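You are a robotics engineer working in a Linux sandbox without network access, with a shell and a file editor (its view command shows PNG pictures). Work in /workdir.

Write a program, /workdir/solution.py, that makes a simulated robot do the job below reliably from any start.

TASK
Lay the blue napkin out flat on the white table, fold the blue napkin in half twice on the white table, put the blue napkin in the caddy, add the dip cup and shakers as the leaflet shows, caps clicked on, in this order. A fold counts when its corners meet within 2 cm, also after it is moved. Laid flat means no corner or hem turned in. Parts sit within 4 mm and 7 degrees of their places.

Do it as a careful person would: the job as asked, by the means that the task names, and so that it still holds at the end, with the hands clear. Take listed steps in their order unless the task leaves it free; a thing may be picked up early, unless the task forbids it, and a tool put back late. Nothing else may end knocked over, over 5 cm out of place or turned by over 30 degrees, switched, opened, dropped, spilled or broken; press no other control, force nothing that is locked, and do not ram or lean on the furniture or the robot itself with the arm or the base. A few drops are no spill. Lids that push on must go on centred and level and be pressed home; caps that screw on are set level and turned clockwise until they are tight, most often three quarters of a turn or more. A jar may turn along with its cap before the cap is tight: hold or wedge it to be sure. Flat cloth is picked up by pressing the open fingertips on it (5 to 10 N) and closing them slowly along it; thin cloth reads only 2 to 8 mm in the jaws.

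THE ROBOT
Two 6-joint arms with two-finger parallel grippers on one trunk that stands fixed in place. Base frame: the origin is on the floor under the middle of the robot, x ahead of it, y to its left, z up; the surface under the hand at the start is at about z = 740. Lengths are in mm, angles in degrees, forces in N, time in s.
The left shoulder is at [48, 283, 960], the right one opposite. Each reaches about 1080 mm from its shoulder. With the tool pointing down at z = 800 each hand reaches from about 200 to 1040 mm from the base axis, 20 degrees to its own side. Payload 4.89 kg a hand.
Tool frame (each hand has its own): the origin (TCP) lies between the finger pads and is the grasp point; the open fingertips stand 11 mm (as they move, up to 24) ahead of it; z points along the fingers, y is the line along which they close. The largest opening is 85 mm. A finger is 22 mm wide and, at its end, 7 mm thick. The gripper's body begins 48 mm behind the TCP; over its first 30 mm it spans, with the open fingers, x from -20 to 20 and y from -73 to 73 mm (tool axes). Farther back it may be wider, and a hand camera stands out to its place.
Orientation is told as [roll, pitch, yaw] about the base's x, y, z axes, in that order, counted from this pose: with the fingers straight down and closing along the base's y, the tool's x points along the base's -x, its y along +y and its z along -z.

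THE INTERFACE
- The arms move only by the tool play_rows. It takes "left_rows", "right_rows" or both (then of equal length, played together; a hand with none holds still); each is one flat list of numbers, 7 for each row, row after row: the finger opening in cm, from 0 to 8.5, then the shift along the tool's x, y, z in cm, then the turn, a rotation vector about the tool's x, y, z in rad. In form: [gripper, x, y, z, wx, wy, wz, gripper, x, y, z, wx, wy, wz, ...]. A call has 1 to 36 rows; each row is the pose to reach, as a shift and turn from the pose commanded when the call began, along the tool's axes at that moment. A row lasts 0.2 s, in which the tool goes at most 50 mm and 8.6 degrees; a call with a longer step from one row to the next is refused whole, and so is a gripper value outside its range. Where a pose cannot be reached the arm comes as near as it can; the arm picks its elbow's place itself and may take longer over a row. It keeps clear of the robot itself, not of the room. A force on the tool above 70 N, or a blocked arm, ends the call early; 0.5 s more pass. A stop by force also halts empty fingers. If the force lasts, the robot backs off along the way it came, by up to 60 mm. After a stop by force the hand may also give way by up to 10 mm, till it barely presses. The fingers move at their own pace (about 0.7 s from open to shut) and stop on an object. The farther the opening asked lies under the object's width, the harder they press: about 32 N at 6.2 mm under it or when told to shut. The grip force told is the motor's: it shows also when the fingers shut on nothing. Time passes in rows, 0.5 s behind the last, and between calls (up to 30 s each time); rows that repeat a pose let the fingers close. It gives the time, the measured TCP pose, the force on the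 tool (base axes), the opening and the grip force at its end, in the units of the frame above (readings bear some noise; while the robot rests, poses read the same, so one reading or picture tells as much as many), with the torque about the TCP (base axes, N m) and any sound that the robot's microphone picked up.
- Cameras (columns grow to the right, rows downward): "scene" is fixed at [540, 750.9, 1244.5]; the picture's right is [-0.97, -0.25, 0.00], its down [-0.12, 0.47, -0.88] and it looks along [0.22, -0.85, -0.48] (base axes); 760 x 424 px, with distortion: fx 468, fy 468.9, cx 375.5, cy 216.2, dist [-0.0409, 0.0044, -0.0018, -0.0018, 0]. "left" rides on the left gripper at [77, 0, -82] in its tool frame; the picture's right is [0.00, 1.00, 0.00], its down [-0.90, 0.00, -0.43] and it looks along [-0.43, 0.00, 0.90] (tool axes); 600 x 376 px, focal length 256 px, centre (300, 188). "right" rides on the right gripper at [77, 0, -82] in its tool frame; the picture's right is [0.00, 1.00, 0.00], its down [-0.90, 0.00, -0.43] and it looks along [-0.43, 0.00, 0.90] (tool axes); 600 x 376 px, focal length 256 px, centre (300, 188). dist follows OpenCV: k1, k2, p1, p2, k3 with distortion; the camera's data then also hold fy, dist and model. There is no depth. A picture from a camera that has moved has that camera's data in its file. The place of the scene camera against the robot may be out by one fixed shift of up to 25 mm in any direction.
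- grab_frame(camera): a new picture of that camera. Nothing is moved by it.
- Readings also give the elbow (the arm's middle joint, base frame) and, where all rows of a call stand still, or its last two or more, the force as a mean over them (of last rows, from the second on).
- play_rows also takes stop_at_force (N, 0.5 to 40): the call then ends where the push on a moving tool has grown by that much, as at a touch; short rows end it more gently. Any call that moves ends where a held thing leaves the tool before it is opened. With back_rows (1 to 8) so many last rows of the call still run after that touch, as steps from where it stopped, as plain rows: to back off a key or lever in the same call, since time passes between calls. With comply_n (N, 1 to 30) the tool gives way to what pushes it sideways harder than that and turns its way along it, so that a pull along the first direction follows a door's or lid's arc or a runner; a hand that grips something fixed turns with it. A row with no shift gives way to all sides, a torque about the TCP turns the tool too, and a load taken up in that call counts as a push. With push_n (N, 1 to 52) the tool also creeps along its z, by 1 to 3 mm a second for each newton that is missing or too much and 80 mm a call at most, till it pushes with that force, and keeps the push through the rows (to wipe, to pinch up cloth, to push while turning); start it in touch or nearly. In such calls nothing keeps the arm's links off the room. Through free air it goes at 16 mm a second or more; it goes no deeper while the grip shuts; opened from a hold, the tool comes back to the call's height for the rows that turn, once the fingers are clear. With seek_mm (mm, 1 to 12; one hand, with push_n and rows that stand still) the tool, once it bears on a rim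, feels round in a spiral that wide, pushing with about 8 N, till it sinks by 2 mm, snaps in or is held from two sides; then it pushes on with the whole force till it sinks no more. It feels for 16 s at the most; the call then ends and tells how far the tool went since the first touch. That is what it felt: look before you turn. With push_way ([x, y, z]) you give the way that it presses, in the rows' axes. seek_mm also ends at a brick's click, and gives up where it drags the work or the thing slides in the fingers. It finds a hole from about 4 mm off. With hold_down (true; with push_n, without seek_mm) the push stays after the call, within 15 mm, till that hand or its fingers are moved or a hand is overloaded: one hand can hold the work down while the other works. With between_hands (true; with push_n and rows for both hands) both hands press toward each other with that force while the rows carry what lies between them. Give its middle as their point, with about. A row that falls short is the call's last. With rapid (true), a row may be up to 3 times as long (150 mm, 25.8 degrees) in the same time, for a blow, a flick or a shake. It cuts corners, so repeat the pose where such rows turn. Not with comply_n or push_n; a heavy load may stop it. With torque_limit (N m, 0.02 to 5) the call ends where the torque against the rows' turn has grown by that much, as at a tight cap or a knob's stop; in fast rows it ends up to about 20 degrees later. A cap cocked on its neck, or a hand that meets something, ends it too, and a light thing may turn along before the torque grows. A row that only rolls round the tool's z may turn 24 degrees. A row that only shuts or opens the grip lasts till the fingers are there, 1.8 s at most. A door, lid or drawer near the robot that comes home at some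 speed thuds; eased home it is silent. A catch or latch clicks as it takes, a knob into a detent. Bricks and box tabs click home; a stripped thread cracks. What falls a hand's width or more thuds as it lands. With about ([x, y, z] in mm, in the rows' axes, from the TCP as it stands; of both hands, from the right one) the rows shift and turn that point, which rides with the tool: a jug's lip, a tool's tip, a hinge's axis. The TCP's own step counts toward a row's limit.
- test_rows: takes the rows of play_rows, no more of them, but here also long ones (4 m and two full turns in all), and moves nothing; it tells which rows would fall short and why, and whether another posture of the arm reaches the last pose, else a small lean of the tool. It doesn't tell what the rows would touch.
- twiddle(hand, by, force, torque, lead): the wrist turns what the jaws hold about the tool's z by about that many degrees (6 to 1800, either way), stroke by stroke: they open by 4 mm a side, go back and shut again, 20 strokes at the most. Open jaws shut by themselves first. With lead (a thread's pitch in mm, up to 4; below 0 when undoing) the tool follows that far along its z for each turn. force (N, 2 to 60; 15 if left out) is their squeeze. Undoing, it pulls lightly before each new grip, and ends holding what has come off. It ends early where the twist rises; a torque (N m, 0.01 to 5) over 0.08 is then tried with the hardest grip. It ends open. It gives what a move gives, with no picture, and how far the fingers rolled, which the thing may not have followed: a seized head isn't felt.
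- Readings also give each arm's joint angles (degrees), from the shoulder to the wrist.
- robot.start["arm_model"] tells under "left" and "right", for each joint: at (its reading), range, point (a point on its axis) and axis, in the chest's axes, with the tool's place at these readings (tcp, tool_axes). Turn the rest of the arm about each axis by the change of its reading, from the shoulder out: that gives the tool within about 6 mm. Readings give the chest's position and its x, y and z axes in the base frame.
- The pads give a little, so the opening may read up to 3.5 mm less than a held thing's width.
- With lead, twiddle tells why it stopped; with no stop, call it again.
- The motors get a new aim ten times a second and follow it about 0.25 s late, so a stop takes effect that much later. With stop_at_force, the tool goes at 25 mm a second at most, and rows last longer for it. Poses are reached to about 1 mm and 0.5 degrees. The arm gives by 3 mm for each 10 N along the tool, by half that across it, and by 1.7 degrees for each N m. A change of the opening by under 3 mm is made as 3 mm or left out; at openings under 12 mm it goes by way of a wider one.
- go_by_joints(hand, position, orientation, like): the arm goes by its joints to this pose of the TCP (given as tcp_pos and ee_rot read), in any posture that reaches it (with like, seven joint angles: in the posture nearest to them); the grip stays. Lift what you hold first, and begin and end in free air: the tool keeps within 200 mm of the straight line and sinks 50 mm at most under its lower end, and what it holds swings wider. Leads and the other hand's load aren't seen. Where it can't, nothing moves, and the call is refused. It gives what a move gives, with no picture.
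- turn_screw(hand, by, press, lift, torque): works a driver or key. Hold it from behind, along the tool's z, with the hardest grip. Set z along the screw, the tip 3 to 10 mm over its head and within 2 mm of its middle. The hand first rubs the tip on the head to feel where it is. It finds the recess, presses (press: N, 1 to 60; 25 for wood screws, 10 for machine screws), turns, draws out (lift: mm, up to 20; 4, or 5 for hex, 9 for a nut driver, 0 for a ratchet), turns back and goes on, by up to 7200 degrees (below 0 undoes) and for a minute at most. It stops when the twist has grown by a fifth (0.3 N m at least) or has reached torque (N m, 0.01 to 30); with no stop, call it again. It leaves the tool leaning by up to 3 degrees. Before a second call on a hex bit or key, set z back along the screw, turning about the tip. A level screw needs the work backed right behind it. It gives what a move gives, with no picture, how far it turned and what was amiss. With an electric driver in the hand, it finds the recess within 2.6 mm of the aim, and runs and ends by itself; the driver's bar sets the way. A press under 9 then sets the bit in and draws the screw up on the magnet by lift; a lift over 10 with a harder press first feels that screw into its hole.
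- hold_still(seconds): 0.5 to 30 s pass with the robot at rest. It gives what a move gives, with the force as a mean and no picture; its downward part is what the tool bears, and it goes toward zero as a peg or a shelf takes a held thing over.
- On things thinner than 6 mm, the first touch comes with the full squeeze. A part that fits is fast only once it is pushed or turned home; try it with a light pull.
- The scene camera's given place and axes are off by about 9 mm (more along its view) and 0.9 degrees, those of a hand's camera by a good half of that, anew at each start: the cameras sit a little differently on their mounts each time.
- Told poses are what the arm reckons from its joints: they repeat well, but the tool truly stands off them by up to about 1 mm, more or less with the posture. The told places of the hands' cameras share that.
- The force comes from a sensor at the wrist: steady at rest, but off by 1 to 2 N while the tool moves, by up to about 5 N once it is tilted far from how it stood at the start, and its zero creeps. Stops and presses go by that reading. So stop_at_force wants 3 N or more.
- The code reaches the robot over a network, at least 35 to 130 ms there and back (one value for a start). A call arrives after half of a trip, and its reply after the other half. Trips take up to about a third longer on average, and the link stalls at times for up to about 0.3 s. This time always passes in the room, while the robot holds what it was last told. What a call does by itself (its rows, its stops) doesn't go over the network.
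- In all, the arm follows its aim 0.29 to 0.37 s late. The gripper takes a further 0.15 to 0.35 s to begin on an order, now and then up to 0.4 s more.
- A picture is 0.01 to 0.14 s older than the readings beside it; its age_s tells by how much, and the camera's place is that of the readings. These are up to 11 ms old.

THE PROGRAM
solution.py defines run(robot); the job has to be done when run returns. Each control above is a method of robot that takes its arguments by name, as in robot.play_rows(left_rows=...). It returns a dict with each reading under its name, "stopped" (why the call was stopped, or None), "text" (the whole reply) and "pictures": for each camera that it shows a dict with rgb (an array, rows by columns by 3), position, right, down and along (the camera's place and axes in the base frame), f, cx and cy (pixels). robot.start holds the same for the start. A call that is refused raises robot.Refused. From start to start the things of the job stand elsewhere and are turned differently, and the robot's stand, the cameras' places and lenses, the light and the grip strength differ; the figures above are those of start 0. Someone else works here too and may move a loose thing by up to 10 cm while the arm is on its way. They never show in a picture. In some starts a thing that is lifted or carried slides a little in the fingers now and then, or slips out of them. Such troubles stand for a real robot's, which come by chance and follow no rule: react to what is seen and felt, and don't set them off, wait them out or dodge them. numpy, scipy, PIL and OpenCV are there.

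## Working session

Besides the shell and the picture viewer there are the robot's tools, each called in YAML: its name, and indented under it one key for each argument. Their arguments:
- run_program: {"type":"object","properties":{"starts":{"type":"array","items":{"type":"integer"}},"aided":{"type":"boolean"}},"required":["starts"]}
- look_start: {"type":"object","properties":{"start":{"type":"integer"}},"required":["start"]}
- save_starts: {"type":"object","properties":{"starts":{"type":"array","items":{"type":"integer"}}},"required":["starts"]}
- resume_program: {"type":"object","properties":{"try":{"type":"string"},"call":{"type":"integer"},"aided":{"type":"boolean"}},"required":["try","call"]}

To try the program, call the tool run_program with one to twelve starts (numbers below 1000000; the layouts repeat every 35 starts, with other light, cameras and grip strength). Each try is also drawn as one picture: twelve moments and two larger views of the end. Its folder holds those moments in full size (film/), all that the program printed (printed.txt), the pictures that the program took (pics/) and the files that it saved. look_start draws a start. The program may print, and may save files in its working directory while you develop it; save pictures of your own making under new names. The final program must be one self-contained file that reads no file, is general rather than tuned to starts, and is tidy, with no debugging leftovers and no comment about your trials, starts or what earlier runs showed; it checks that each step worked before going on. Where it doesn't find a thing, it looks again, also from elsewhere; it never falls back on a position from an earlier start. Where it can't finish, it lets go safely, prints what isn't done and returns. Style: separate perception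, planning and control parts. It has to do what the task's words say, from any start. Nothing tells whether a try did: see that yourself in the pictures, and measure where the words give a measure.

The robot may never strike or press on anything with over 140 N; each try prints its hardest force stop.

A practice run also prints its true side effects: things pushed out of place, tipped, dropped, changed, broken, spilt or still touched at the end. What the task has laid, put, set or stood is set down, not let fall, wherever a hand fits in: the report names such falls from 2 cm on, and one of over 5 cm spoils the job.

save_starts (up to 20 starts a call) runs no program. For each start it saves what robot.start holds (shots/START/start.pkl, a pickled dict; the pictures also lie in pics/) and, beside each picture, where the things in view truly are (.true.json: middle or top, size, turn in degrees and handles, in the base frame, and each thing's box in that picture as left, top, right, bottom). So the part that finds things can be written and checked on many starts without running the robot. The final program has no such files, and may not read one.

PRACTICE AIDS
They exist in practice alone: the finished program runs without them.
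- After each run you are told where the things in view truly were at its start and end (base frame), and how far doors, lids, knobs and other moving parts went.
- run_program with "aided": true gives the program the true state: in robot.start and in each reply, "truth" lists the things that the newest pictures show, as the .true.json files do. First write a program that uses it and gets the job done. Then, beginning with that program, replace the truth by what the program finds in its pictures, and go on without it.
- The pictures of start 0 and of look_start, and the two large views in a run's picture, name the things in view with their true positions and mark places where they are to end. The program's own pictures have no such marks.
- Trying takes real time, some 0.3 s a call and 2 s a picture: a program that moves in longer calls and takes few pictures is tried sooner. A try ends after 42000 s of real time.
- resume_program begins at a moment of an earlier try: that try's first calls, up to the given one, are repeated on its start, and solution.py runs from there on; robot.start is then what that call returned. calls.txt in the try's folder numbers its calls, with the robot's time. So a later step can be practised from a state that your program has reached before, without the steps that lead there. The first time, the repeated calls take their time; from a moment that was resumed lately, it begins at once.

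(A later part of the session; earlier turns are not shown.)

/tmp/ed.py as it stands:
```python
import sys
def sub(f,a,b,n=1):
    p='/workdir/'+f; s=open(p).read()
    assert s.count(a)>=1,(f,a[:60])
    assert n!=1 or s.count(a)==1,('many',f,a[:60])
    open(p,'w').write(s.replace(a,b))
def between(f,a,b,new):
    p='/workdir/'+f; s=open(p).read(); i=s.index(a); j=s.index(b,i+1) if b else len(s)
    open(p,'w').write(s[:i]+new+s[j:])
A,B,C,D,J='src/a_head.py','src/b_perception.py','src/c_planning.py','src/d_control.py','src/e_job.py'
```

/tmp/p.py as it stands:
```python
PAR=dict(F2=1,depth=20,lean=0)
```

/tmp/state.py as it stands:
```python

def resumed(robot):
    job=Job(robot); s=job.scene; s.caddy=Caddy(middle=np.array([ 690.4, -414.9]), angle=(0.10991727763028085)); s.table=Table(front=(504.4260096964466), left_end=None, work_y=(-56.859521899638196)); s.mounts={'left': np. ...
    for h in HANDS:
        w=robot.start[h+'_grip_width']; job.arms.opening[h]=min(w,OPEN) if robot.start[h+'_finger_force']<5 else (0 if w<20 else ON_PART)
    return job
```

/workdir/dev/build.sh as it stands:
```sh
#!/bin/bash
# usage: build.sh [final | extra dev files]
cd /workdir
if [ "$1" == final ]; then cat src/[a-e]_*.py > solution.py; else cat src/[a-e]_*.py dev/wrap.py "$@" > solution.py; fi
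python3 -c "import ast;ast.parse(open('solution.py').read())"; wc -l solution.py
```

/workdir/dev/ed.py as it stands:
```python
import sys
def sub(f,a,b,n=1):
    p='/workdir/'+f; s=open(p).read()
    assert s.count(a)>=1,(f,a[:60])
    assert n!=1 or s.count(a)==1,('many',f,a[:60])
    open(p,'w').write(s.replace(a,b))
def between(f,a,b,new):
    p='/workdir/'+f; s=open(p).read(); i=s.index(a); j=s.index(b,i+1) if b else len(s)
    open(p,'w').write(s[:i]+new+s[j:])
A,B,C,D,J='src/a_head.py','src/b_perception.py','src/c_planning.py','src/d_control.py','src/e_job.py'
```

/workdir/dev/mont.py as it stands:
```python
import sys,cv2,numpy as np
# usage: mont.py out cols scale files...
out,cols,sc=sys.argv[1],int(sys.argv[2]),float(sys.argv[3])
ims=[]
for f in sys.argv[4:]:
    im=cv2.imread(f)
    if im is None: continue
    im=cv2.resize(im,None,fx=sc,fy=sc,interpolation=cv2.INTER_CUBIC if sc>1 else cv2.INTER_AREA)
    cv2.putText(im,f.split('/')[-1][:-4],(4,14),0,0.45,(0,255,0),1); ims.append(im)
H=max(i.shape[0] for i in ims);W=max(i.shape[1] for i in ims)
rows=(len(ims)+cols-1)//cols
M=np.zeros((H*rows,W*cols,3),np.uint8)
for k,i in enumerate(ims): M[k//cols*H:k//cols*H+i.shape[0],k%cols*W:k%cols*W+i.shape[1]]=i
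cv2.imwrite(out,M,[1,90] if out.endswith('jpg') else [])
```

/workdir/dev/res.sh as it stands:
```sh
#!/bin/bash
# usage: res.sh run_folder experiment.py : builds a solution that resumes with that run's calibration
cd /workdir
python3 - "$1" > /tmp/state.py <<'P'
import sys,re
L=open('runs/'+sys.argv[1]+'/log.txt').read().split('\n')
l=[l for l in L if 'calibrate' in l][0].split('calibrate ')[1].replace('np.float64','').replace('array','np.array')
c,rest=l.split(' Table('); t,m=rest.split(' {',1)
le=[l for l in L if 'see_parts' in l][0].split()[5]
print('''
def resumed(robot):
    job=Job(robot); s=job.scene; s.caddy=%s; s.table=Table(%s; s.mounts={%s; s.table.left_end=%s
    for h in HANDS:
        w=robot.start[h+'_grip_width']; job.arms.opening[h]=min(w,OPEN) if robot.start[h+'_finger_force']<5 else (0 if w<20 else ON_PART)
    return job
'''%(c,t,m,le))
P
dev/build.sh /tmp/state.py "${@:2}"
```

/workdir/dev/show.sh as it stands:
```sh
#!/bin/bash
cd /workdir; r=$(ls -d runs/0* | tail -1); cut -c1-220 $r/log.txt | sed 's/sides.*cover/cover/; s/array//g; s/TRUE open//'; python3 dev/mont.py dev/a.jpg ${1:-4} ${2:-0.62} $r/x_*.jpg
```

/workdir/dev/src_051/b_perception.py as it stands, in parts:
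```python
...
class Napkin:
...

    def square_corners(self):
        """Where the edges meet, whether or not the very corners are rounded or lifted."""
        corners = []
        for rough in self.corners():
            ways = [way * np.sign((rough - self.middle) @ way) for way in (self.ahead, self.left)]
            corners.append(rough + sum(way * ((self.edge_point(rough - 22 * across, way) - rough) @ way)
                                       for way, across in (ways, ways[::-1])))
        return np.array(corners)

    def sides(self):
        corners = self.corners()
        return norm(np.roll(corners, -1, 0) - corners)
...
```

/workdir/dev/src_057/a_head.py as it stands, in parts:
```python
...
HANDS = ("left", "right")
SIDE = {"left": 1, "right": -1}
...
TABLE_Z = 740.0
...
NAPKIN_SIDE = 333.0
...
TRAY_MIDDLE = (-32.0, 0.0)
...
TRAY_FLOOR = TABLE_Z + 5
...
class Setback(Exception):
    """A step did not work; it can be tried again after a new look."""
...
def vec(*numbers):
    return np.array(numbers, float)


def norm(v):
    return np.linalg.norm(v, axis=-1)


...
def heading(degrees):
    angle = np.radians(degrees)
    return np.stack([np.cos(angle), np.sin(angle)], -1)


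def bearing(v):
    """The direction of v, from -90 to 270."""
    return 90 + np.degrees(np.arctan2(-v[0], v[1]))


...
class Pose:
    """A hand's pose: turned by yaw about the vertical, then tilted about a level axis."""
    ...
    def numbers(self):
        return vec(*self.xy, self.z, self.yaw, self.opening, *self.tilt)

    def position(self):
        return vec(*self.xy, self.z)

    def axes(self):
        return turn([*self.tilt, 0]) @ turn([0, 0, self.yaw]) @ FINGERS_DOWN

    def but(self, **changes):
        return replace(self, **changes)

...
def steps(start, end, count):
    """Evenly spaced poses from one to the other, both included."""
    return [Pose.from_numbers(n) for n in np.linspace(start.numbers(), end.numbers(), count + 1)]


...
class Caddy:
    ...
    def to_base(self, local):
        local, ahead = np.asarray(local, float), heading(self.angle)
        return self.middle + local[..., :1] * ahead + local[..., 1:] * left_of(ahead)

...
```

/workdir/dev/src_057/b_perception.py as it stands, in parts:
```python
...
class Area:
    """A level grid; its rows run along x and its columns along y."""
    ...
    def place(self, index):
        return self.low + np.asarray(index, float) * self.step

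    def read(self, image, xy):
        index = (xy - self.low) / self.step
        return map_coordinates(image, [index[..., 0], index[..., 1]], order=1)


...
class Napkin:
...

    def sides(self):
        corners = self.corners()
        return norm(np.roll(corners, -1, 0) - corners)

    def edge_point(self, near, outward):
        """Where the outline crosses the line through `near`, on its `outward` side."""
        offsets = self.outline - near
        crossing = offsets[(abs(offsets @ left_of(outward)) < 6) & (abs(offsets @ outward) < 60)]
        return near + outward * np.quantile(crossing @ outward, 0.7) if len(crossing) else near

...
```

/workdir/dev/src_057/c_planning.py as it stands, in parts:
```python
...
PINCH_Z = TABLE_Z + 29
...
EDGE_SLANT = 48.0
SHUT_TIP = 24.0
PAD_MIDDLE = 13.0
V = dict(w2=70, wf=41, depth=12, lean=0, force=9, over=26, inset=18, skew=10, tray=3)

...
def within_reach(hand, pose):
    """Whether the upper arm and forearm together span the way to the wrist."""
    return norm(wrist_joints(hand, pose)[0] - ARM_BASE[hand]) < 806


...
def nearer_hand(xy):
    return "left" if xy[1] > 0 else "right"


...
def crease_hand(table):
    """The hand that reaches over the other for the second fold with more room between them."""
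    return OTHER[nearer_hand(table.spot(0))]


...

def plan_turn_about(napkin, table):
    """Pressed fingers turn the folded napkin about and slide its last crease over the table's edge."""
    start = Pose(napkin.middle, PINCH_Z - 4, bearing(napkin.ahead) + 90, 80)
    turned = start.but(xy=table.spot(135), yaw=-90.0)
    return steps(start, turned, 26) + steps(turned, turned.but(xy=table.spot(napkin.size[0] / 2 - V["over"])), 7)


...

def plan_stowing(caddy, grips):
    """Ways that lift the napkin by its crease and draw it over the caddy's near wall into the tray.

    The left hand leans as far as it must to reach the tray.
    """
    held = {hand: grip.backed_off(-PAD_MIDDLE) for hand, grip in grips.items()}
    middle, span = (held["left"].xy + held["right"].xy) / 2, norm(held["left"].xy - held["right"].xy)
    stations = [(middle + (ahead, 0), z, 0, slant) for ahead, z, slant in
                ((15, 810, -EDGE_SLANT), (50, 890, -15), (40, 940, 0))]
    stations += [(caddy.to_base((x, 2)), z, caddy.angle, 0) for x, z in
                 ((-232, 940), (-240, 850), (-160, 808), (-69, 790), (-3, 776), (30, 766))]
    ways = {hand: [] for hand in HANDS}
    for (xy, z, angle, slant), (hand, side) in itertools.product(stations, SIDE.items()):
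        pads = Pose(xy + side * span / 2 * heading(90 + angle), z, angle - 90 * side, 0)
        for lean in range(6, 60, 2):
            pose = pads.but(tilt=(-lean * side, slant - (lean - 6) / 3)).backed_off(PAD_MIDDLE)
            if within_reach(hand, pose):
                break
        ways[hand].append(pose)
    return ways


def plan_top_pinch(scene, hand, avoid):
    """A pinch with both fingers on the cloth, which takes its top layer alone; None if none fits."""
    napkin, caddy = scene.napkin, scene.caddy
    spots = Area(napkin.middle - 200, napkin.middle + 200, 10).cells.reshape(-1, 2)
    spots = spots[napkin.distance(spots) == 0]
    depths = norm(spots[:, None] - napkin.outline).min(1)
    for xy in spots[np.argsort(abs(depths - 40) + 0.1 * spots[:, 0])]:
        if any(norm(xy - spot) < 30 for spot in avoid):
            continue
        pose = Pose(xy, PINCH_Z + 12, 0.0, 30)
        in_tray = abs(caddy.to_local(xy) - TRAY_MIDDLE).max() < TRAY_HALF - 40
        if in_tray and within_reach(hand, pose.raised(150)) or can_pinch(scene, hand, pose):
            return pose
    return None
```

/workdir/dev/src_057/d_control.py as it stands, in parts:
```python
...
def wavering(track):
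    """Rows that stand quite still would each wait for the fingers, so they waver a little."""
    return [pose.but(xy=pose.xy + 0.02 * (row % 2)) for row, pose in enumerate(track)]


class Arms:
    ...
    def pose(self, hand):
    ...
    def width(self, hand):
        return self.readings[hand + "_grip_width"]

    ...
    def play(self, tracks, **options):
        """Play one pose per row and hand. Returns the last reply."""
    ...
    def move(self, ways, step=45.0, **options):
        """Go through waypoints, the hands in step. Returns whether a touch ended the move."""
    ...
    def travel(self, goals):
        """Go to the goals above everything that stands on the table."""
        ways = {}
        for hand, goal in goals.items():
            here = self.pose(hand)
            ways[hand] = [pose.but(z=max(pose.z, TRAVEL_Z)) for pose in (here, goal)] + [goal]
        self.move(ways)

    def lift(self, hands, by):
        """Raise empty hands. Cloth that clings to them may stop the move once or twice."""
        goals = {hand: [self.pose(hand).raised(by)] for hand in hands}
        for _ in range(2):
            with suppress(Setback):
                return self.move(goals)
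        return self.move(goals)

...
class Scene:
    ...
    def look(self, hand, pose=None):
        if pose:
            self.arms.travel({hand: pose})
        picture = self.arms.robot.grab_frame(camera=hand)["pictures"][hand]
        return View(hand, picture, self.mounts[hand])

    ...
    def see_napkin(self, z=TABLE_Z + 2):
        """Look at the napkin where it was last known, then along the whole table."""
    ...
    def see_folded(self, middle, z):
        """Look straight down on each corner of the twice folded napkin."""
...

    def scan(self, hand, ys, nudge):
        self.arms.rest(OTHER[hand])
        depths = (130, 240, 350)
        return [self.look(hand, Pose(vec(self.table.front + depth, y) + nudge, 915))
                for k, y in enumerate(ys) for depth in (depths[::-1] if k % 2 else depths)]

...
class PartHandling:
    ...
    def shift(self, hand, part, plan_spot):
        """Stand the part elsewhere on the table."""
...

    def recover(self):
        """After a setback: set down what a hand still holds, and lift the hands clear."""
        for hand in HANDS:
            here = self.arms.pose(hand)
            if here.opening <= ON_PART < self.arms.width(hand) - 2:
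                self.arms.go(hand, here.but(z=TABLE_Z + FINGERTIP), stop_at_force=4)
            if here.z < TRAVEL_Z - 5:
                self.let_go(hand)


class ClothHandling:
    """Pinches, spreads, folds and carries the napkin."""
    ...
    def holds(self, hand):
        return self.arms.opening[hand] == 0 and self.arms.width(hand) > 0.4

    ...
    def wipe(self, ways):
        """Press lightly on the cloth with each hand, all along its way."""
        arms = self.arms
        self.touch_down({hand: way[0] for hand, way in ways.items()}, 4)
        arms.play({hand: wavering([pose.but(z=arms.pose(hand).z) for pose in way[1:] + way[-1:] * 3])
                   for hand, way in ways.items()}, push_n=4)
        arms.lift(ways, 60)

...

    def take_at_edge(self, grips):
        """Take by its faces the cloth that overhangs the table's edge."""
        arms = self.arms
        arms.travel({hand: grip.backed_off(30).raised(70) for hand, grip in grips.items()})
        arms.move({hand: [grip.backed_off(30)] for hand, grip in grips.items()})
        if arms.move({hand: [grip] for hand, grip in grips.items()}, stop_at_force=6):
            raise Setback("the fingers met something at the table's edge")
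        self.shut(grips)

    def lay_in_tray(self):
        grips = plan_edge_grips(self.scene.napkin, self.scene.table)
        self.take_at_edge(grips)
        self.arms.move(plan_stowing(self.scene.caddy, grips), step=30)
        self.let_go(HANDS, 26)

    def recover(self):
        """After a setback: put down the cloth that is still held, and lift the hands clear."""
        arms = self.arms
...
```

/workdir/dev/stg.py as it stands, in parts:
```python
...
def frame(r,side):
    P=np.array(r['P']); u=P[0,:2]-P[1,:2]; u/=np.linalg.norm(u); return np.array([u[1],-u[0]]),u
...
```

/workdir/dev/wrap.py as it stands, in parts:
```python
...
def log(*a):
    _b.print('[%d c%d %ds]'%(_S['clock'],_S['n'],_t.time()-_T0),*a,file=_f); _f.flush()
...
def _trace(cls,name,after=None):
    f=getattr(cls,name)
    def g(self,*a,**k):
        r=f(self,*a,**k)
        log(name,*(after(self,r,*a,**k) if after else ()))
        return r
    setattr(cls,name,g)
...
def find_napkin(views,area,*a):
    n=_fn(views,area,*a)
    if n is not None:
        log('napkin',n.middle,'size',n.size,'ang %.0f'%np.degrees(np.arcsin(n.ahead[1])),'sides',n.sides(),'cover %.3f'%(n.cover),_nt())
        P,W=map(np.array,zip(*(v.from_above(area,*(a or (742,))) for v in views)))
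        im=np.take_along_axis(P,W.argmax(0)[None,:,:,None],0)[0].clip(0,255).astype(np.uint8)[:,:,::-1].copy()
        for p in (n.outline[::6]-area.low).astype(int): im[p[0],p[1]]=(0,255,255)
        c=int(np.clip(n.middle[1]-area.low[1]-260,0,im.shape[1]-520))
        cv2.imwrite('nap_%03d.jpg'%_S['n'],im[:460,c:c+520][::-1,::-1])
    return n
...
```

```bash
cd /workdir; cat > /tmp/e.py <<'E'
exec(open('/workdir/dev/ed.py').read())
sub(B,'''    def sides(self):
        corners''','''    def square_corners(self):
        """Where the edges meet, whether or not the very corners are rounded or lifted."""
        corners = []
        for rough in self.corners():
            ways = [way * np.sign((rough - self.middle) @ way) for way in (self.ahead, self.left)]
            corners.append(rough + sum(way * ((self.edge_point(rough - 22 * across, way) - rough) @ way)
                                       for way, across in (ways, ways[::-1])))
        return np.array(corners)

    def sides(self):
        corners''')
sub(C,'''V = dict(w2=70,''','''V = dict(over1=20, over2=20, inset1=14, pull=70, apex=0.85, h=7, end=0, delta1=0, delta2=0, rel=36, stroke=20, gap=3, tipz=2,
         w2=70,''')
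sub(C,'''def plan_turn_about(''','''def by_near_fingertip(pose):
    """The hand's pose at which its nearer fingertip, not its TCP, is at this place."""
    _, closing, pointing = pose.axes().T
    length = SHUT_TIP - 57 * (1 - np.sqrt(1 - (pose.opening / 114 - 0.108) ** 2))
    x, y, z = pose.position() - length * pointing + pose.opening / 2 * closing * np.sign(closing[0])
    return pose.but(xy=vec(x, y), z=z)


def plan_slide(napkin, presses, stages):
    """Ways for pressed hands that move the napkin as one piece through (middle, angle) stages.

    Each press is a spot and a yaw in the napkin's own frame.
    """
    frames = [Pose(napkin.middle, PINCH_Z - 4, bearing(napkin.ahead))]
    for middle, angle in stages:
        count = max(norm(middle - frames[-1].xy) / 10, abs(angle - frames[-1].yaw) / 4, 6)
        frames += steps(frames[-1], frames[-1].but(xy=middle, yaw=angle), int(count))[1:]
    return {hand: [frame.but(xy=frame.xy + x * heading(frame.yaw) + y * heading(frame.yaw + 90),
                             yaw=frame.yaw + yaw, opening=80) for frame in frames]
            for hand, (x, y, yaw) in presses.items()}


def folding_y(table):
    return np.clip(0, table.work_y - 45, table.work_y + 45)


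def plan_first_overhang(napkin, table):
    """Pull the open napkin's near hem over the table's edge."""
    length = napkin.size[0]
    presses = {hand: (50 - length / 2, 110 * SIDE[hand], 0) for hand in HANDS}
    return plan_slide(napkin, presses, [(vec(table.front + length / 2 - V["over1"], folding_y(table)), 0)])


def plan_second_overhang(napkin, table):
    """Turn the once folded napkin lengthways, with one end over the table's edge."""
    presses = {hand: (0, 105 * SIDE[hand], -90 * SIDE[hand]) for hand in HANDS}
    middle = vec(table.front + napkin.size[1] / 2 - V["over2"], folding_y(table))
    return plan_slide(napkin, presses, [(middle, -90 * SIDE[crease_hand(table)])])


def plan_scoops(napkin, table):
    """For each hand, the place of the fingertip that comes up under a near corner."""
    near_right, _, _, near_left = napkin.square_corners()
    lean = 6 if napkin.size[1] < 250 else 0
    return {hand: Pose(vec(table.front - V["gap"], corner[1] - V["inset1"] * SIDE[hand]), TABLE_Z + V["tipz"],
                       -90 * SIDE[hand], 0, (-lean * SIDE[hand], -EDGE_SLANT))
            for hand, corner in zip(HANDS, (near_left, near_right))}


def plan_fold(napkin, scoops, delta):
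    """The fingertips' ways that draw the napkin back and lay its near corners on its far ones."""
    near_right, far_right, far_left, near_left = napkin.square_corners()
    aside = (far_left + far_right - near_left - near_right)[1] / 2
    ways = {}
    for (hand, tip), near, far in zip(scoops.items(), (near_left, near_right), (far_left, far_right)):
        start = tip.xy - (V["pull"], 0)
        goal = vec(far[0] - V["pull"] - (tip.xy[0] - near[0]) + delta, tip.xy[1] + aside)
        apex = V["apex"] * (goal - start)[0] / 2
        arc = ((0, 6, -EDGE_SLANT), (0.08, 42, -EDGE_SLANT), (0.25, 0.6 * apex, -35), (0.5, apex, -15),
               (0.7, 0.65 * apex, V["end"] / 2), (0.9, 0.2 * apex + V["h"], V["end"]), (1, V["h"], V["end"]))
        ways[hand] = [tip.but(xy=start + share * (goal - start), z=TABLE_Z + up, tilt=(tip.tilt[0], slant))
                      for share, up, slant in arc]
    return ways


def plan_turn_about(''')
sub(D,'''    def take_at_edge(self''','''    def move_fingertips(self, ways, **options):
        return self.arms.move({hand: [by_near_fingertip(tip) for tip in way]
                               for hand, way in ways.items()}, **options)

    def play_fingertips(self, tracks):
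        self.arms.play({hand: wavering([by_near_fingertip(tip) for tip in track + track[-1:] * 3])
                        for hand, track in tracks.items()})

    def scoop(self, tips):
        """Bring a finger up under the cloth that overhangs the table's edge, and shut the other on it."""
        def wide(*offsets):
            return {hand: [tip.but(xy=tip.xy - (back, 0), z=tip.z + up, opening=76) for back, up in offsets]
                    for hand, tip in tips.items()}

        self.arms.travel({hand: by_near_fingertip(way[0]) for hand, way in wide((40, 60)).items()})
        self.move_fingertips(wide((40, -10), (38, -42), (12, -42)))
        if self.move_fingertips(wide((0, -42), (0, 0)), stop_at_force=6):
            raise Setback("the fingers met something at the table's edge")
        self.play_fingertips({hand: steps(tip.but(opening=76), tip, 12)[1:] for hand, tip in tips.items()})
        if not all(self.holds(hand) for hand in tips):
            raise Setback("the fingers took no cloth at the table's edge")

    def drop_hem(self, tips):
        """Open the far fingers, so that the hem falls forward, and pass the near ones over it."""
        opened = {hand: tip.but(opening=V["rel"]) for hand, tip in tips.items()}
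        self.play_fingertips({hand: steps(tip, opened[hand], 6)[1:] for hand, tip in tips.items()})
        self.move_fingertips({hand: [tip.but(xy=tip.xy + (V["stroke"], 0), z=tip.z + 4)]
                              for hand, tip in opened.items()}, step=8)
        self.arms.lift(HANDS, 90)

    def take_at_edge(self''')
E
python3 /tmp/e.py
cat > dev/k1.py <<'E'
def _K(): return np.array(_S['truth']['blue napkin'][0]['own_corners']).astype(int)
_k=[0]
def shot(job,name,c):
    _k[0]+=1
    p=job.arms.robot.grab_frame(camera=c)['pictures'][c]['rgb'][:,:,::-1]
    p=cv2.resize(p,(600,376)); cv2.putText(p,name,(5,25),0,0.9,(0,0,255),2)
    cv2.imwrite('x_%02d.jpg'%_k[0],p)
    log(name,[job.arms.width(h) for h in HANDS],_K().tolist())
def top(name):
    _k[0]+=1
    f=sorted(x for x in _os.listdir('.') if x.startswith('nap_'))[-1]
    p=cv2.resize(cv2.copyMakeBorder(cv2.imread(f),0,0,107,107,0),(600,376)); cv2.putText(p,name,(5,25),0,0.9,(0,0,255),2)
    cv2.imwrite('x_%02d.jpg'%_k[0],p)
def page(job,n):
    s=job.scene; c=job.cloth
    c.wipe((plan_first_overhang if n==1 else plan_second_overhang)(s.napkin,s.table))
    s.see_napkin(742); top('over%d'%n); log('front',s.table.front,s.napkin.square_corners().tolist())
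    T=plan_scoops(s.napkin,s.table); W=plan_fold(s.napkin,T,V['delta%d'%n])
    c.scoop(T); shot(job,'grip','left')
    c.move_fingertips({h:w[:1] for h,w in W.items()},step=20); shot(job,'pulled','right')
    c.move_fingertips({h:w[1:5] for h,w in W.items()},step=20); shot(job,'arc','left')
    c.move_fingertips({h:w[5:] for h,w in W.items()},step=15); shot(job,'end','left'); log([w[-1].xy for w in W.values()])
    c.drop_hem({h:w[-1] for h,w in W.items()})
    s.see_napkin(744); top('F%d'%n)
def custom(robot):
    job=resumed(robot); s=job.scene; V.update(PAR)
    s.see_napkin()
    for n in PAR['do']: page(job,n)
E
echo "PAR=dict(do=(1,2))" > /tmp/p.py; dev/res.sh 038_start108 /tmp/p.py dev/k1.py
```

```text
1981 solution.py
```

resume_program:
  try: "038_start108"
  call: 134
  aided: true

```text
start 108: the program ran to its end; ended at 418 s after 70 calls; force stops 0; side effects: none; picture: runs/058_start108/film.png
truly, at the start (base frame, mm): blue napkin middle [796.0, 136.0, 757.0], its own corners [[706.0, 178.0, 741.0], [705.0, 79.0, 752.0], [851.0, 62.0, 741.0], [832.0, 231.0, 741.0]], 25% lying open; white table top [820.0, -105.0, 740.0], turned 0.0 degrees; caddy top [657.0, -415.0, 745.0], turned -90.0 degrees; salt shaker middle [846.0, 278.0, 775.0], turned 5.0 degrees; pepper shaker middle [553.0, 413.0, 775.0], turned 178.0 degrees; dip cup middle [670.0, 398.0, 762.0], turned -56.0 degrees; shaker cap middle [578.0, 220.0, 748.0], turned -108.0 degrees; shaker cap middle [607.0, 93.0, 748.0], turned 56.0 degrees
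truly, at the end (base frame, mm): blue napkin middle [697.0, -1.0, 744.0], its own corners [[787.0, -76.0, 746.0], [773.0, -51.0, 752.0], [778.0, -74.0, 753.0], [765.0, -95.0, 745.0]], 27% lying open; white table top [820.0, -105.0, 740.0], turned 0.0 degrees; caddy top [657.0, -415.0, 745.0], turned -90.0 degrees; salt shaker middle [846.0, 278.0, 775.0], turned 5.0 degrees; pepper shaker middle [553.0, 413.0, 775.0], turned 178.0 degrees; dip cup middle [670.0, 398.0, 762.0], turned -56.0 degrees; shaker cap middle [578.0, 269.0, 748.0], turned -108.0 degrees; shaker cap middle [673.0, 269.0, 748.0], turned 56.0 degrees; caddy middle [689.0, -415.0, 754.0], turned -90.0 degrees
```

```bash
cd /workdir; dev/show.sh 3 0.8
```

```text
[280 c4 373s] napkin [681.9 -58.8] size [337.4 333.9] ang 1 cover 0.976  0.98 top 752 K [[848, 108, 748], [520, 102, 741], [519, -226, 741], [852, -218, 747]] near [326, 328, 328,
[296 c11 391s] wipe ('left', ([561.7,  49.6]), ([534.4,  98.1]), 1) ('right', ([ 564.6, -170.4]), ([ 534.4, -121.9]), 1)
[303 c16 395s] napkin [653.7 -15.9] size [334.  332.6] ang -1 cover 0.967  0.97 top 752 K [[824, 147, 748], [497, 148, 732], [489, -177, 733], [816, -182, 747]] near [327, 325, 32
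[307 c17 398s] front 504.4260096964466 [[491.9075590815994, -177.4493926492736], [816.0151160690665, -185.32810700152945], [822.7830996641618, 144.7952433651343], [490.90002628056453, 152.8975056466125]]
[320 c22 413s] grip [1.6, 2.0] [[824, 147, 748], [507, 141, 740], [487, -174, 757], [816, -183, 747]]
[321 c23 417s]    note: play_rows right hand out of reach, approached as far as the arm can: row 3 (row 3: the arm would meet the robot's body; short by 3.0 mm and 0.0 degrees)
[321 c24 418s] pulled [1.6, 1.6] [[772, 151, 748], [453, 141, 739], [438, -175, 756], [766, -180, 747]]
[326 c26 433s] arc [1.6, 1.6] [[772, 151, 748], [650, 136, 821], [645, -180, 844], [766, -180, 747]]
[328 c28 444s] end [1.6, 1.6] [[770, 153, 747], [742, 133, 742], [736, -183, 767], [775, -179, 747]]
[328 c28 444s] [([742.3, 130.9]), ([ 736.5, -171.4])]
[343 c36 461s] napkin [689.1 -19.5] size [168.9 351. ] ang 1 cover 0.491  0.51 top 755 K [[773, 150, 748], [748, 135, 753], [759, -184, 744], [776, -178, 747]] near [30, 30, 18, 1
[363 c43 496s]    note: play_rows stopped in row 2 (right hand): the held thing left the tool; the commanded pose is now the measured one
[363 c44 497s] wipe ('left', ([687.7,  85.5]), ([764.9, -11.9]), -89) ('right', ([ 690.5, -124.5]), ([554.9, -11.9]), 91)
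[374 c49 503s] napkin [660.3  -7.9] size [340.1 172. ] ang 1 cover 0.502  0.50 top 755 K [[830, -94, 749], [815, -70, 753], [494, -80, 742], [500, -97, 747]] near [29, 29, 19, 19]
[378 c50 505s] front 504.4260096964466 [[494.71444359684693, -95.77490971017997], [827.6897094447348, -91.2642620634787], [827.1820688923965, 74.75439839880029], [492.44230842248714, 74.34729183075659]]
[391 c55 527s] grip [2.9, 2.0] [[827, -86, 749], [811, -62, 753], [492, -79, 753], [497, -97, 747]]
[392 c56 534s]    note: play_rows left hand out of reach, approached as far as the arm can: row 4 (row 4: the arm would meet the robot's body; short by 10.0 mm and 0.0 degrees)
[392 c56 534s]    note: play_rows right hand out of reach, approached as far as the arm can: row 4 (row 4: the arm would meet the robot's body; short by 18.0 mm and 0.0 degrees)
[392 c57 535s] pulled [2.0, 2.0] [[771, -76, 749], [754, -52, 753], [439, -80, 752], [444, -98, 746]]
[397 c59 554s] arc [2.0, 2.0] [[771, -76, 749], [754, -52, 753], [655, -77, 840], [655, -95, 833]]
[399 c61 564s] end [2.0, 2.0] [[787, -75, 745], [773, -48, 752], [750, -78, 758], [750, -96, 753]]
[399 c61 564s] [([748.2,  62.8]), ([751. , -79.3])]
[414 c69 583s] napkin [700.4   0.1] size [172. 184.] ang 0 cover 0.263  0.27 top 764 K [[787, -76, 746], [773, -51, 752], [778, -74, 753], [765, -95, 745]] near [12, 24, 12, 26] m
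[418 c70 585s] END  0.27 top 764 K [[787, -76, 746], [773, -51, 752], [778, -74, 753], [765, -95, 745]] near [12, 24, 12, 26] max 45
```

View /workdir/dev/a.jpg

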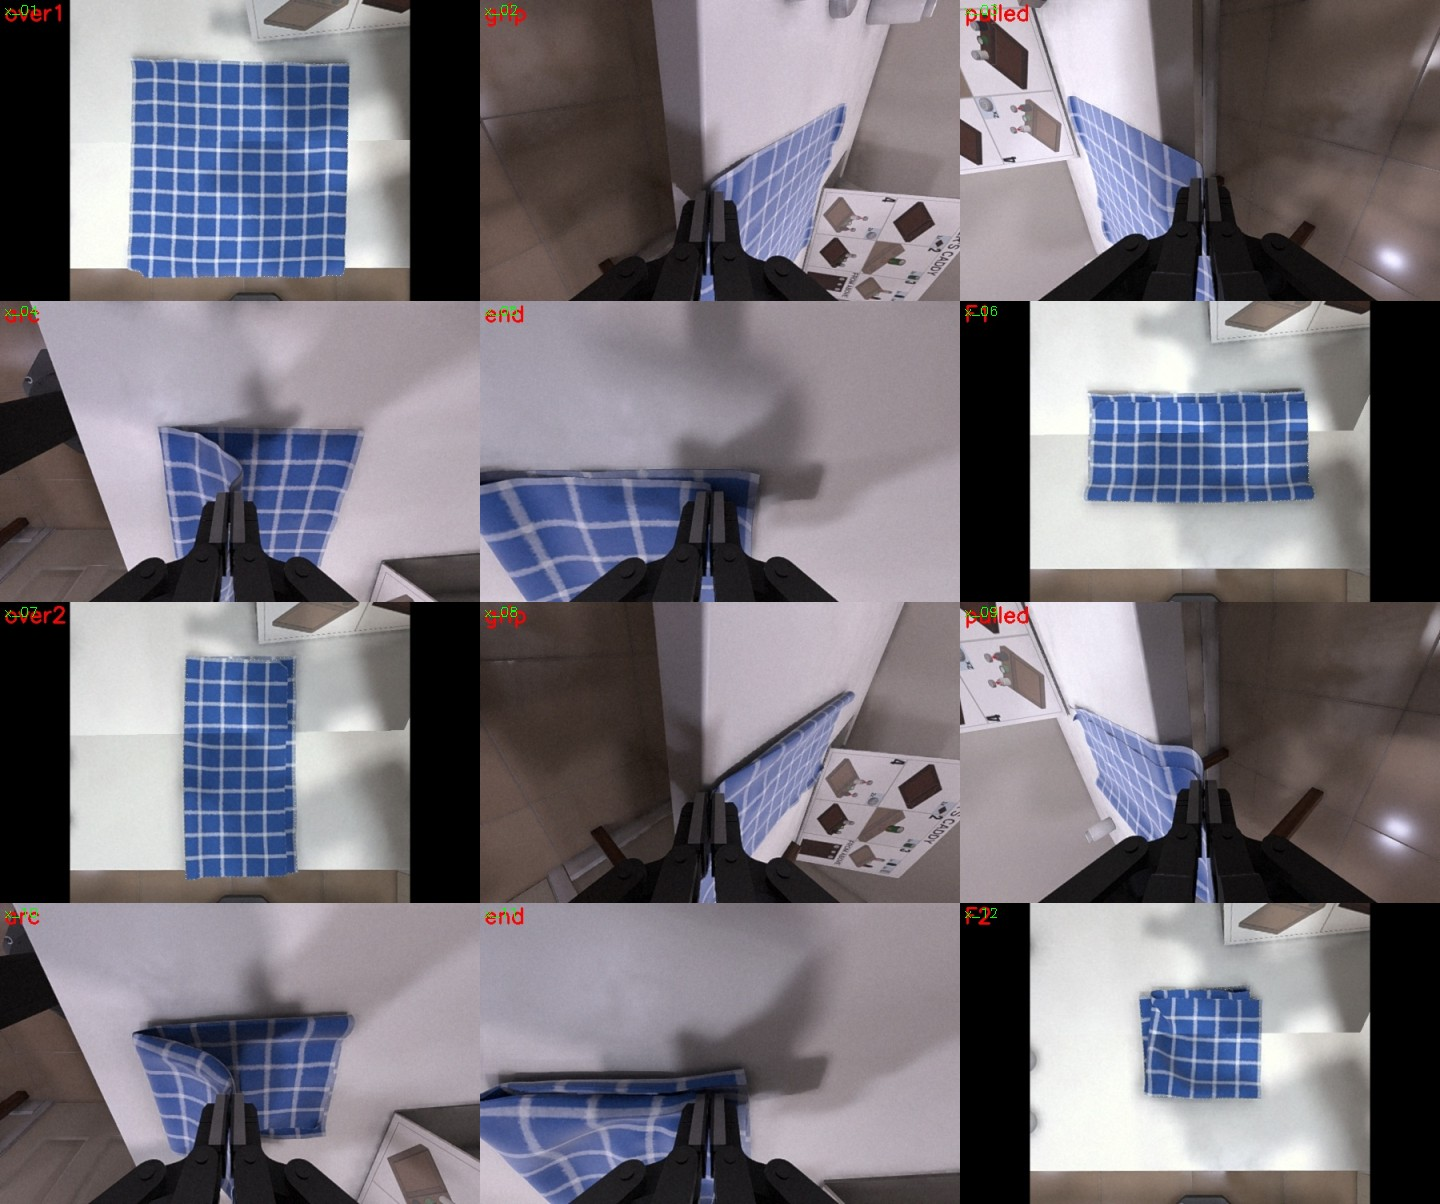

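```bash
cd /workdir; cat > /tmp/e.py <<'E'
exec(open('/workdir/dev/ed.py').read())
between(B,'''    def square_corners(self):''','''    def sides(self):''','''    def square_corner(self, rough, ways):
        """Where the two edges that face these ways meet, even if the very corner is rounded."""
        return rough + sum(way * ((self.edge_point(rough - 24 * across, way) - rough) @ way)
                           for way, across in (ways, ways[::-1]))

    def square_corners(self):
        return np.array([self.square_corner(rough, [way * np.sign((rough - self.middle) @ way)
                                                    for way in (self.ahead, self.left)])
                         for rough in self.corners()])

''')
between(C,'''def plan_fold(napkin''','''def plan_turn_about(''','''def plan_fold(napkin, scoops, delta):
    """The fingertips' ways that draw the napkin back, lift its near half upright and lay it over.

    Also returns where the far corners will then lie.
    """
    near_right, far_right, far_left, near_left = napkin.square_corners()
    aside = (far_left + far_right - near_left - near_right)[1] / 2
    ways, corners = {}, {}
    for (hand, tip), far in zip(scoops.items(), (far_left, far_right)):
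        gripped = NAPKIN_SIDE - (far[0] - tip.xy[0]) + V["grip"]
        start, corners[hand] = tip.xy - (V["pull"], 0), far - (V["pull"], 0)
        goal = vec(corners[hand][0] - gripped + delta, tip.xy[1] + aside)
        apex = V["apex"] * (goal - start)[0] / 2
        arc = ((0, 6, -30), (0.08, 42, -35), (0.25, apex / 2, -30), (0.5, apex, -10),
               (0.8, 0.4 * apex + V["h"], V["end"]), (1, V["h"], V["end"]))
        ways[hand] = [tip.but(xy=start + share * (goal - start), z=TABLE_Z + up, tilt=(tip.tilt[0], slant))
                      for share, up, slant in arc]
    return ways, corners


''')
sub(C,'''V = dict(over1=20, over2=20, inset1=14, pull=70, apex=0.85,''','''V = dict(over1=16, over2=16, inset1=30, pull=65, apex=1.0, grip=2,''')
sub(D,'''    def scan(self''','''    def see_far_corner(self, hand, expected, z):
        """The lying corner that this hand is about to cover; where expected if it isn't seen."""
        ways = vec(1, 0), vec(0, SIDE[hand])
        middle = expected - 30 * sum(ways)
        cloth = find_napkin([self.look(hand)], Area(middle - 85, middle + 85), z)
        return cloth.square_corner(expected, ways) if cloth else expected

    def scan(self''')
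sub(D,'''        arms.play({hand: wavering([pose.but(z=arms.pose(hand).z) for pose in way[1:] + way[-1:] * 3])
                   for hand, way in ways.items()}, push_n=4)
''','''        first = next(iter(ways))
        for _ in range(4):
            gaps = [norm(pose.numbers() - arms.pose(first).but(z=pose.z).numbers()) for pose in ways[first]]
            done = np.argmin(gaps)
            if not arms.play({hand: wavering([pose.but(z=arms.pose(hand).z) for pose in way[done + 1:] + way[-1:] * 3])
                              for hand, way in ways.items()}, push_n=4)["stopped"]:
                break
''')
sub(D,'''    def take_at_edge(self''','''    def turn_page(self, delta, z):
        """Lay the overhanging near corners on the far ones."""
        scene = self.scene
        scoops = plan_scoops(scene.napkin, scene.table)
        ways, corners = plan_fold(scene.napkin, scoops, delta)
        self.scoop(scoops)
        self.move_fingertips({hand: way[:-1] for hand, way in ways.items()}, step=18)
        shifts = {hand: scene.see_far_corner(hand, corners[hand], z) - corners[hand] for hand in HANDS}
        aside = np.mean([shift[1] for shift in shifts.values()])
        ends = {hand: way[-1].but(xy=way[-1].xy + np.clip((shifts[hand][0], aside), -20, 20))
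                for hand, way in ways.items()}
        self.move_fingertips({hand: [end] for hand, end in ends.items()}, step=12)
        self.drop_hem(ends)

    def take_at_edge(self''')
E
python3 /tmp/e.py
cat > dev/kk.py <<'E'
def _K(): return np.array(_S['truth']['blue napkin'][0]['own_corners']).astype(int)
_k=[0]
def _save(p,name):
    _k[0]+=1; p=cv2.resize(p,(600,376)); cv2.putText(p,name,(5,55),0,0.9,(0,0,255),2); cv2.imwrite('x_%02d.jpg'%_k[0],p)
def shot(arms,name,c):
    _save(arms.robot.grab_frame(camera=c)['pictures'][c]['rgb'][:,:,::-1].copy(),name)
    log(name,[arms.width(h) for h in HANDS],_K().tolist())
def top(name):
    f=sorted(x for x in _os.listdir('.') if x.startswith('nap_'))[-1]
    _save(cv2.copyMakeBorder(cv2.imread(f),0,0,107,107,0),name)
_trace(Scene,'see_far_corner',lambda s,r,h,e,z:(h,e,r,_K().tolist()))
_sc=ClothHandling.scoop
def _sc2(s,T):
    _sc(s,T); log('tips',[t.xy for t in T.values()]); shot(s.arms,'grip','left')
ClothHandling.scoop=_sc2
_dh=ClothHandling.drop_hem
def _dh2(s,T):
    log('tips',[t.xy for t in T.values()]); shot(s.arms,'end','left'); shot(s.arms,'end','right'); _dh(s,T)
ClothHandling.drop_hem=_dh2
def page(job,n):
    s=job.scene; c=job.cloth
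    c.wipe((plan_first_overhang if n==1 else plan_second_overhang)(s.napkin,s.table))
    s.see_napkin(742); top('over%d'%n); log('front',round(s.table.front),s.napkin.square_corners().round().tolist())
    c.turn_page(V['delta%d'%n],740+2*n)
    s.see_napkin(744); top('F%d'%n)
E
cat > dev/k1.py <<'E'
def custom(robot):
    job=resumed(robot); s=job.scene; V.update(PAR)
    s.see_napkin()
    for n in PAR['do']: page(job,n)
E
python3 - <<'E'
s=open('/workdir/dev/wrap.py').read()
s=s.replace("    if n is not None:\n        log('napkin'","    if n is not None and area.cells.shape[0]>300:\n        log('napkin'")
open('/workdir/dev/wrap.py','w').write(s)
E
echo "PAR=dict(do=(1,2))" > /tmp/p.py; dev/res.sh 038_start108 /tmp/p.py dev/kk.py dev/k1.py
```

```text
2013 solution.py
```

resume_program:
  try: "038_start108"
  call: 134
  aided: true

```text
start 108: the program ran to its end; ended at 418 s after 69 calls; force stops 0; side effects: none; picture: runs/059_start108/film.png
truly, at the start (base frame, mm): blue napkin middle [796.0, 136.0, 757.0], its own corners [[706.0, 178.0, 741.0], [705.0, 79.0, 752.0], [851.0, 62.0, 741.0], [832.0, 231.0, 741.0]], 25% lying open; white table top [820.0, -105.0, 740.0], turned 0.0 degrees; caddy top [657.0, -415.0, 745.0], turned -90.0 degrees; salt shaker middle [846.0, 278.0, 775.0], turned 5.0 degrees; pepper shaker middle [553.0, 413.0, 775.0], turned 178.0 degrees; dip cup middle [670.0, 398.0, 762.0], turned -56.0 degrees; shaker cap middle [578.0, 220.0, 748.0], turned -108.0 degrees; shaker cap middle [607.0, 93.0, 748.0], turned 56.0 degrees
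truly, at the end (base frame, mm): blue napkin middle [693.0, -11.0, 743.0], its own corners [[772.0, -95.0, 742.0], [768.0, -90.0, 747.0], [775.0, -86.0, 748.0], [772.0, -92.0, 750.0]], 26% lying open; white table top [820.0, -105.0, 740.0], turned 0.0 degrees; caddy top [657.0, -415.0, 745.0], turned -90.0 degrees; salt shaker middle [846.0, 278.0, 775.0], turned 5.0 degrees; pepper shaker middle [553.0, 413.0, 775.0], turned 178.0 degrees; dip cup middle [670.0, 398.0, 762.0], turned -56.0 degrees; shaker cap middle [578.0, 269.0, 748.0], turned -108.0 degrees; shaker cap middle [673.0, 269.0, 748.0], turned 56.0 degrees; caddy middle [689.0, -415.0, 754.0], turned -90.0 degrees
```

```bash
cd /workdir; dev/show.sh 5 0.6
```

```text
[279 c4 5s] napkin [682.  -58.9] size [337.2 334. ] ang 1 cover 0.975  0.98 top 752 K [[848, 108, 748], [520, 102, 741], [519, -226, 741], [852, -218, 747]] near [326, 328, 328, 3
[296 c11 25s] wipe ('left', ([561.9,  49.6]), ([538.4,  98.1]), 1) ('right', ([ 564.8, -170.4]), ([ 538.4, -121.9]), 1)
[303 c16 30s] napkin [656.1 -17.1] size [335.8 334. ] ang -2 cover 0.974  0.98 top 752 K [[829, 144, 748], [499, 149, 738], [490, -177, 737], [818, -185, 747]] near [329, 326, 326
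[307 c17 32s] front 504 [[493.0, -178.0], [819.0, -188.0], [827.0, 142.0], [495.0, 153.0]]
[320 c21 48s] tips [([501.4, 123.2]), ([ 501.4, -147.9])]
[320 c22 49s] grip [1.6, 1.6] [[829, 144, 748], [496, 148, 740], [490, -177, 748], [818, -185, 747]]
[326 c24 75s] see_far_corner left [762.1 141.6] [764.1 149.6] [[764, 151, 748], [684, 140, 810], [677, -185, 817], [761, -178, 747]]
[326 c25 76s] see_far_corner right [ 753.8 -187.6] [ 762.8 -180.6] [[764, 151, 748], [684, 140, 810], [677, -185, 817], [761, -178, 747]]
[329 c26 85s] tips [([754.8, 120.1]), ([ 745.1, -151.1])]
[329 c27 86s] end [1.6, 1.6] [[769, 151, 747], [749, 146, 752], [748, -179, 759], [761, -178, 747]]
[329 c28 86s] end [1.6, 1.6] [[769, 151, 747], [749, 146, 752], [748, -179, 759], [761, -178, 747]]
[343 c36 102s] napkin [686.9 -17.6] size [167. 343.] ang 0 cover 0.487  0.50 top 753 K [[770, 152, 746], [757, 145, 753], [765, -182, 746], [771, -178, 746]] near [16, 16, 7, 7] m
[362 c43 135s] wipe ('left', ([686.9,  87.4]), ([764.9, -11.9]), -90) ('right', ([ 686.9, -122.6]), ([554.9, -11.9]), 90)
[372 c48 141s] napkin [661.9 -10.1] size [338.5 168.2] ang 1 cover 0.494  0.50 top 754 K [[833, -90, 746], [825, -77, 753], [496, -92, 746], [500, -97, 746]] near [17, 17, 6, 6] m
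[377 c49 143s] front 504 [[498.0, -97.0], [831.0, -90.0], [828.0, 75.0], [493.0, 68.0]]
[389 c53 161s] tips [([501.4,  37.9]), ([501.4, -67. ])]
[389 c54 162s] grip [2.0, 2.0] [[830, -89, 746], [822, -76, 753], [496, -92, 750], [497, -97, 745]]
[395 c56 186s] see_far_corner left [763.   74.8] [761.   72.8] [[765, -93, 746], [757, -80, 753], [696, -85, 812], [694, -92, 810]]
[395 c57 187s] see_far_corner right [766.4 -90.2] [761.4 -91.2] [[765, -93, 746], [757, -80, 753], [696, -85, 812], [694, -92, 810]]
[398 c58 198s] tips [([752.5,  43.3]), ([756.3, -61.6])]
[398 c59 199s] end [2.3, 2.0] [[768, -96, 741], [764, -92, 743], [756, -87, 755], [756, -93, 755]]
[398 c60 200s] end [2.3, 2.0] [[768, -96, 741], [764, -92, 743], [756, -87, 755], [756, -93, 755]]
[413 c68 223s] napkin [692.9  -6.1] size [169.3 170.2] ang -1 cover 0.249  0.26 top 757 K [[772, -95, 742], [768, -90, 747], [775, -86, 748], [772, -92, 750]] near [8, 5, 7, 5] max 11
[418 c69 225s] END  0.26 top 757 K [[772, -95, 742], [768, -90, 747], [775, -86, 748], [772, -92, 750]] near [8, 5, 7, 5] max 11
```

View /workdir/dev/a.jpg

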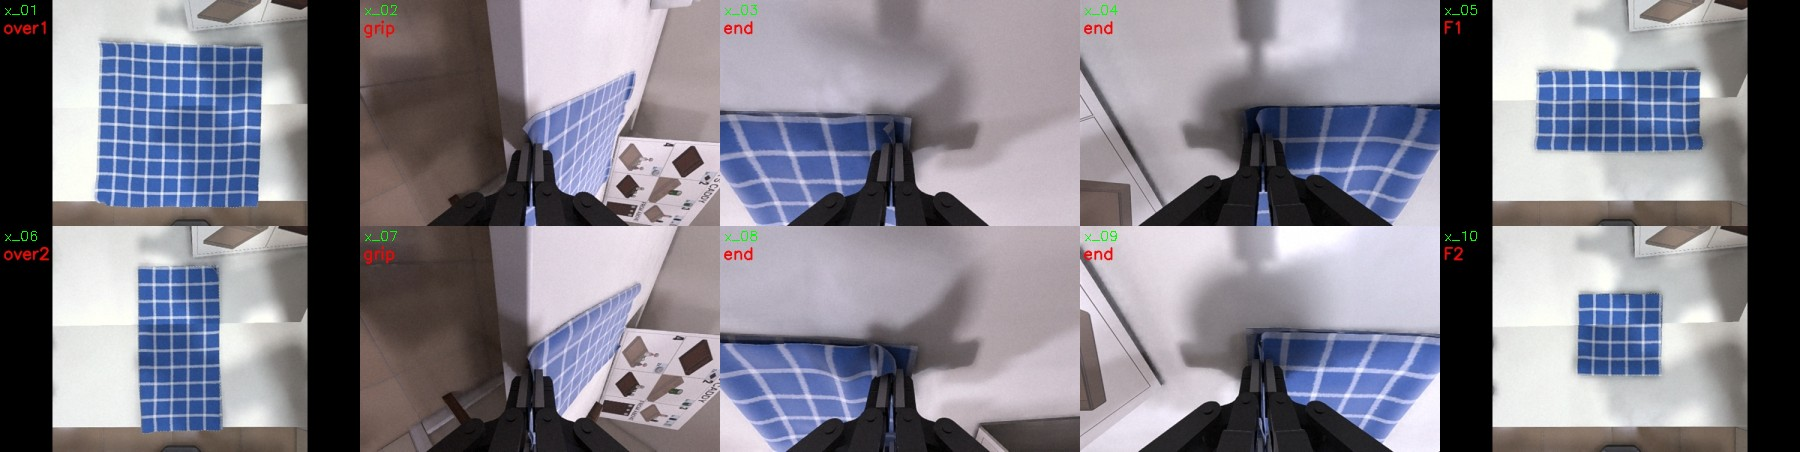

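```bash
cd /workdir; cat > /tmp/e.py <<'E'
exec(open('/workdir/dev/ed.py').read())
between(C,'''def plan_turn_about(''','''def plan_stowing(''','''def plan_crease_overhang(napkin, table):
    """Pull the twice folded napkin's last crease over the table's edge."""
    middle = vec(table.front + napkin.size[0] / 2 - V["over3"], folding_y(table))
    return plan_slide(napkin, {nearer_hand(middle): (-20, 0, 0)}, [(middle, 0)])


''')
between(C,'''def plan_stowing(''','''def plan_top_pinch(''','''def plan_stowing(caddy, scoops):
    """The fingertips' ways that lift the napkin and draw it over the caddy's near wall into the tray.

    The left hand leans as far as it must to reach the tray.
    """
    left, right = (scoops[hand].xy for hand in HANDS)
    middle, span = (left + right) / 2, norm(left - right)
    stations = [(middle + (ahead, 0), z, 0, slant) for ahead, z, slant in
                ((15, 800, -EDGE_SLANT), (50, 880, -15), (40, 930, 0))]
    stations += [(caddy.to_base((x, 2)), z, caddy.angle, share * V["endT"]) for x, z, share in
                 ((-232, 930, 0), (-240, 840, 0), (-160, 797, 0), (-69, 779, 0.3), (-3, 766, 0.8), (30, 756, 1))]
    ways = {hand: [] for hand in HANDS}
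    for (xy, z, angle, slant), (hand, side) in itertools.product(stations, SIDE.items()):
        upright = Pose(xy + side * span / 2 * heading(90 + angle), z, angle - 90 * side, 0)
        for lean in range(6, 60, 2):
            tip = upright.but(tilt=(-lean * side, slant - (lean - 6) / 3))
            if within_reach(hand, by_near_fingertip(tip)):
                break
        ways[hand].append(tip)
    return ways


''')
sub(C,'''V = dict(over1=16,''','''V = dict(over3=20, endT=0, over1=16,''')
between(D,'''    def take_at_edge(self''','''    def recover(self):
        """After a setback: put down the cloth''','''    def lay_in_tray(self):
        scoops = plan_scoops(self.scene.napkin, self.scene.table)
        ways = plan_stowing(self.scene.caddy, scoops)
        self.scoop(scoops)
        self.move_fingertips(ways, step=30)
        self.drop_hem({hand: way[-1] for hand, way in ways.items()}, 0)

''')
sub(D,'''    def drop_hem(self, tips):''','''    def drop_hem(self, tips, stroke):''')
sub(D,'''tip.xy + (V["stroke"], 0)''','''tip.xy + (stroke, 0)''')
sub(D,'''self.drop_hem(ends)''','''self.drop_hem(ends, V["stroke"])''')
s=open('/workdir/dev/kk.py').read()
s=s.replace('def _dh2(s,T):','def _dh2(s,T,*a):').replace('_dh(s,T)','_dh(s,T,*a)').replace("[t.xy for t in T.values()]); shot(s.arms,'end'","[(t.xy,np.array(t.tilt)) for t in T.values()]); shot(s.arms,'end'")
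s+='''def tray(job):
    s=job.scene; c=job.cloth
    c.wipe(plan_crease_overhang(s.napkin,s.table)); s.see_napkin(745); top('over3')
    c.lay_in_tray(); s.see_folded(s.caddy.to_base(TRAY_MIDDLE),TRAY_FLOOR+6); top('T')
'''
open('/workdir/dev/kk.py','w').write(s)
E
python3 /tmp/e.py; echo "    tray(job)" >> dev/k1.py
echo "PAR=dict(do=(1,2),delta1=3,delta2=6)" > /tmp/p.py; dev/res.sh 038_start108 /tmp/p.py dev/kk.py dev/k1.py
```

```text
1998 solution.py
```

resume_program:
  try: "038_start108"
  call: 134
  aided: true

```text
start 108: the program ran to its end; ended at 487 s after 102 calls; force stops 0; side effects: none; picture: runs/060_start108/film.png
truly, at the start (base frame, mm): blue napkin middle [796.0, 136.0, 757.0], its own corners [[706.0, 178.0, 741.0], [705.0, 79.0, 752.0], [851.0, 62.0, 741.0], [832.0, 231.0, 741.0]], 25% lying open; white table top [820.0, -105.0, 740.0], turned 0.0 degrees; caddy top [657.0, -415.0, 745.0], turned -90.0 degrees; salt shaker middle [846.0, 278.0, 775.0], turned 5.0 degrees; pepper shaker middle [553.0, 413.0, 775.0], turned 178.0 degrees; dip cup middle [670.0, 398.0, 762.0], turned -56.0 degrees; shaker cap middle [578.0, 220.0, 748.0], turned -108.0 degrees; shaker cap middle [607.0, 93.0, 748.0], turned 56.0 degrees
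truly, at the end (base frame, mm): blue napkin middle [678.0, -414.0, 749.0], its own corners [[592.0, -493.0, 748.0], [596.0, -489.0, 746.0], [593.0, -486.0, 747.0], [599.0, -491.0, 746.0]], 25% lying open; white table top [820.0, -105.0, 740.0], turned 0.0 degrees; caddy top [668.0, -415.0, 745.0], turned -90.0 degrees; salt shaker middle [846.0, 278.0, 775.0], turned 5.0 degrees; pepper shaker middle [553.0, 413.0, 775.0], turned 178.0 degrees; dip cup middle [670.0, 398.0, 762.0], turned -56.0 degrees; shaker cap middle [578.0, 269.0, 748.0], turned -108.0 degrees; shaker cap middle [673.0, 269.0, 748.0], turned 56.0 degrees; caddy middle [700.0, -415.0, 754.0], turned -90.0 degrees; caddy leaflet middle [964.0, -237.0, 873.0], turned -84.0 degrees
```

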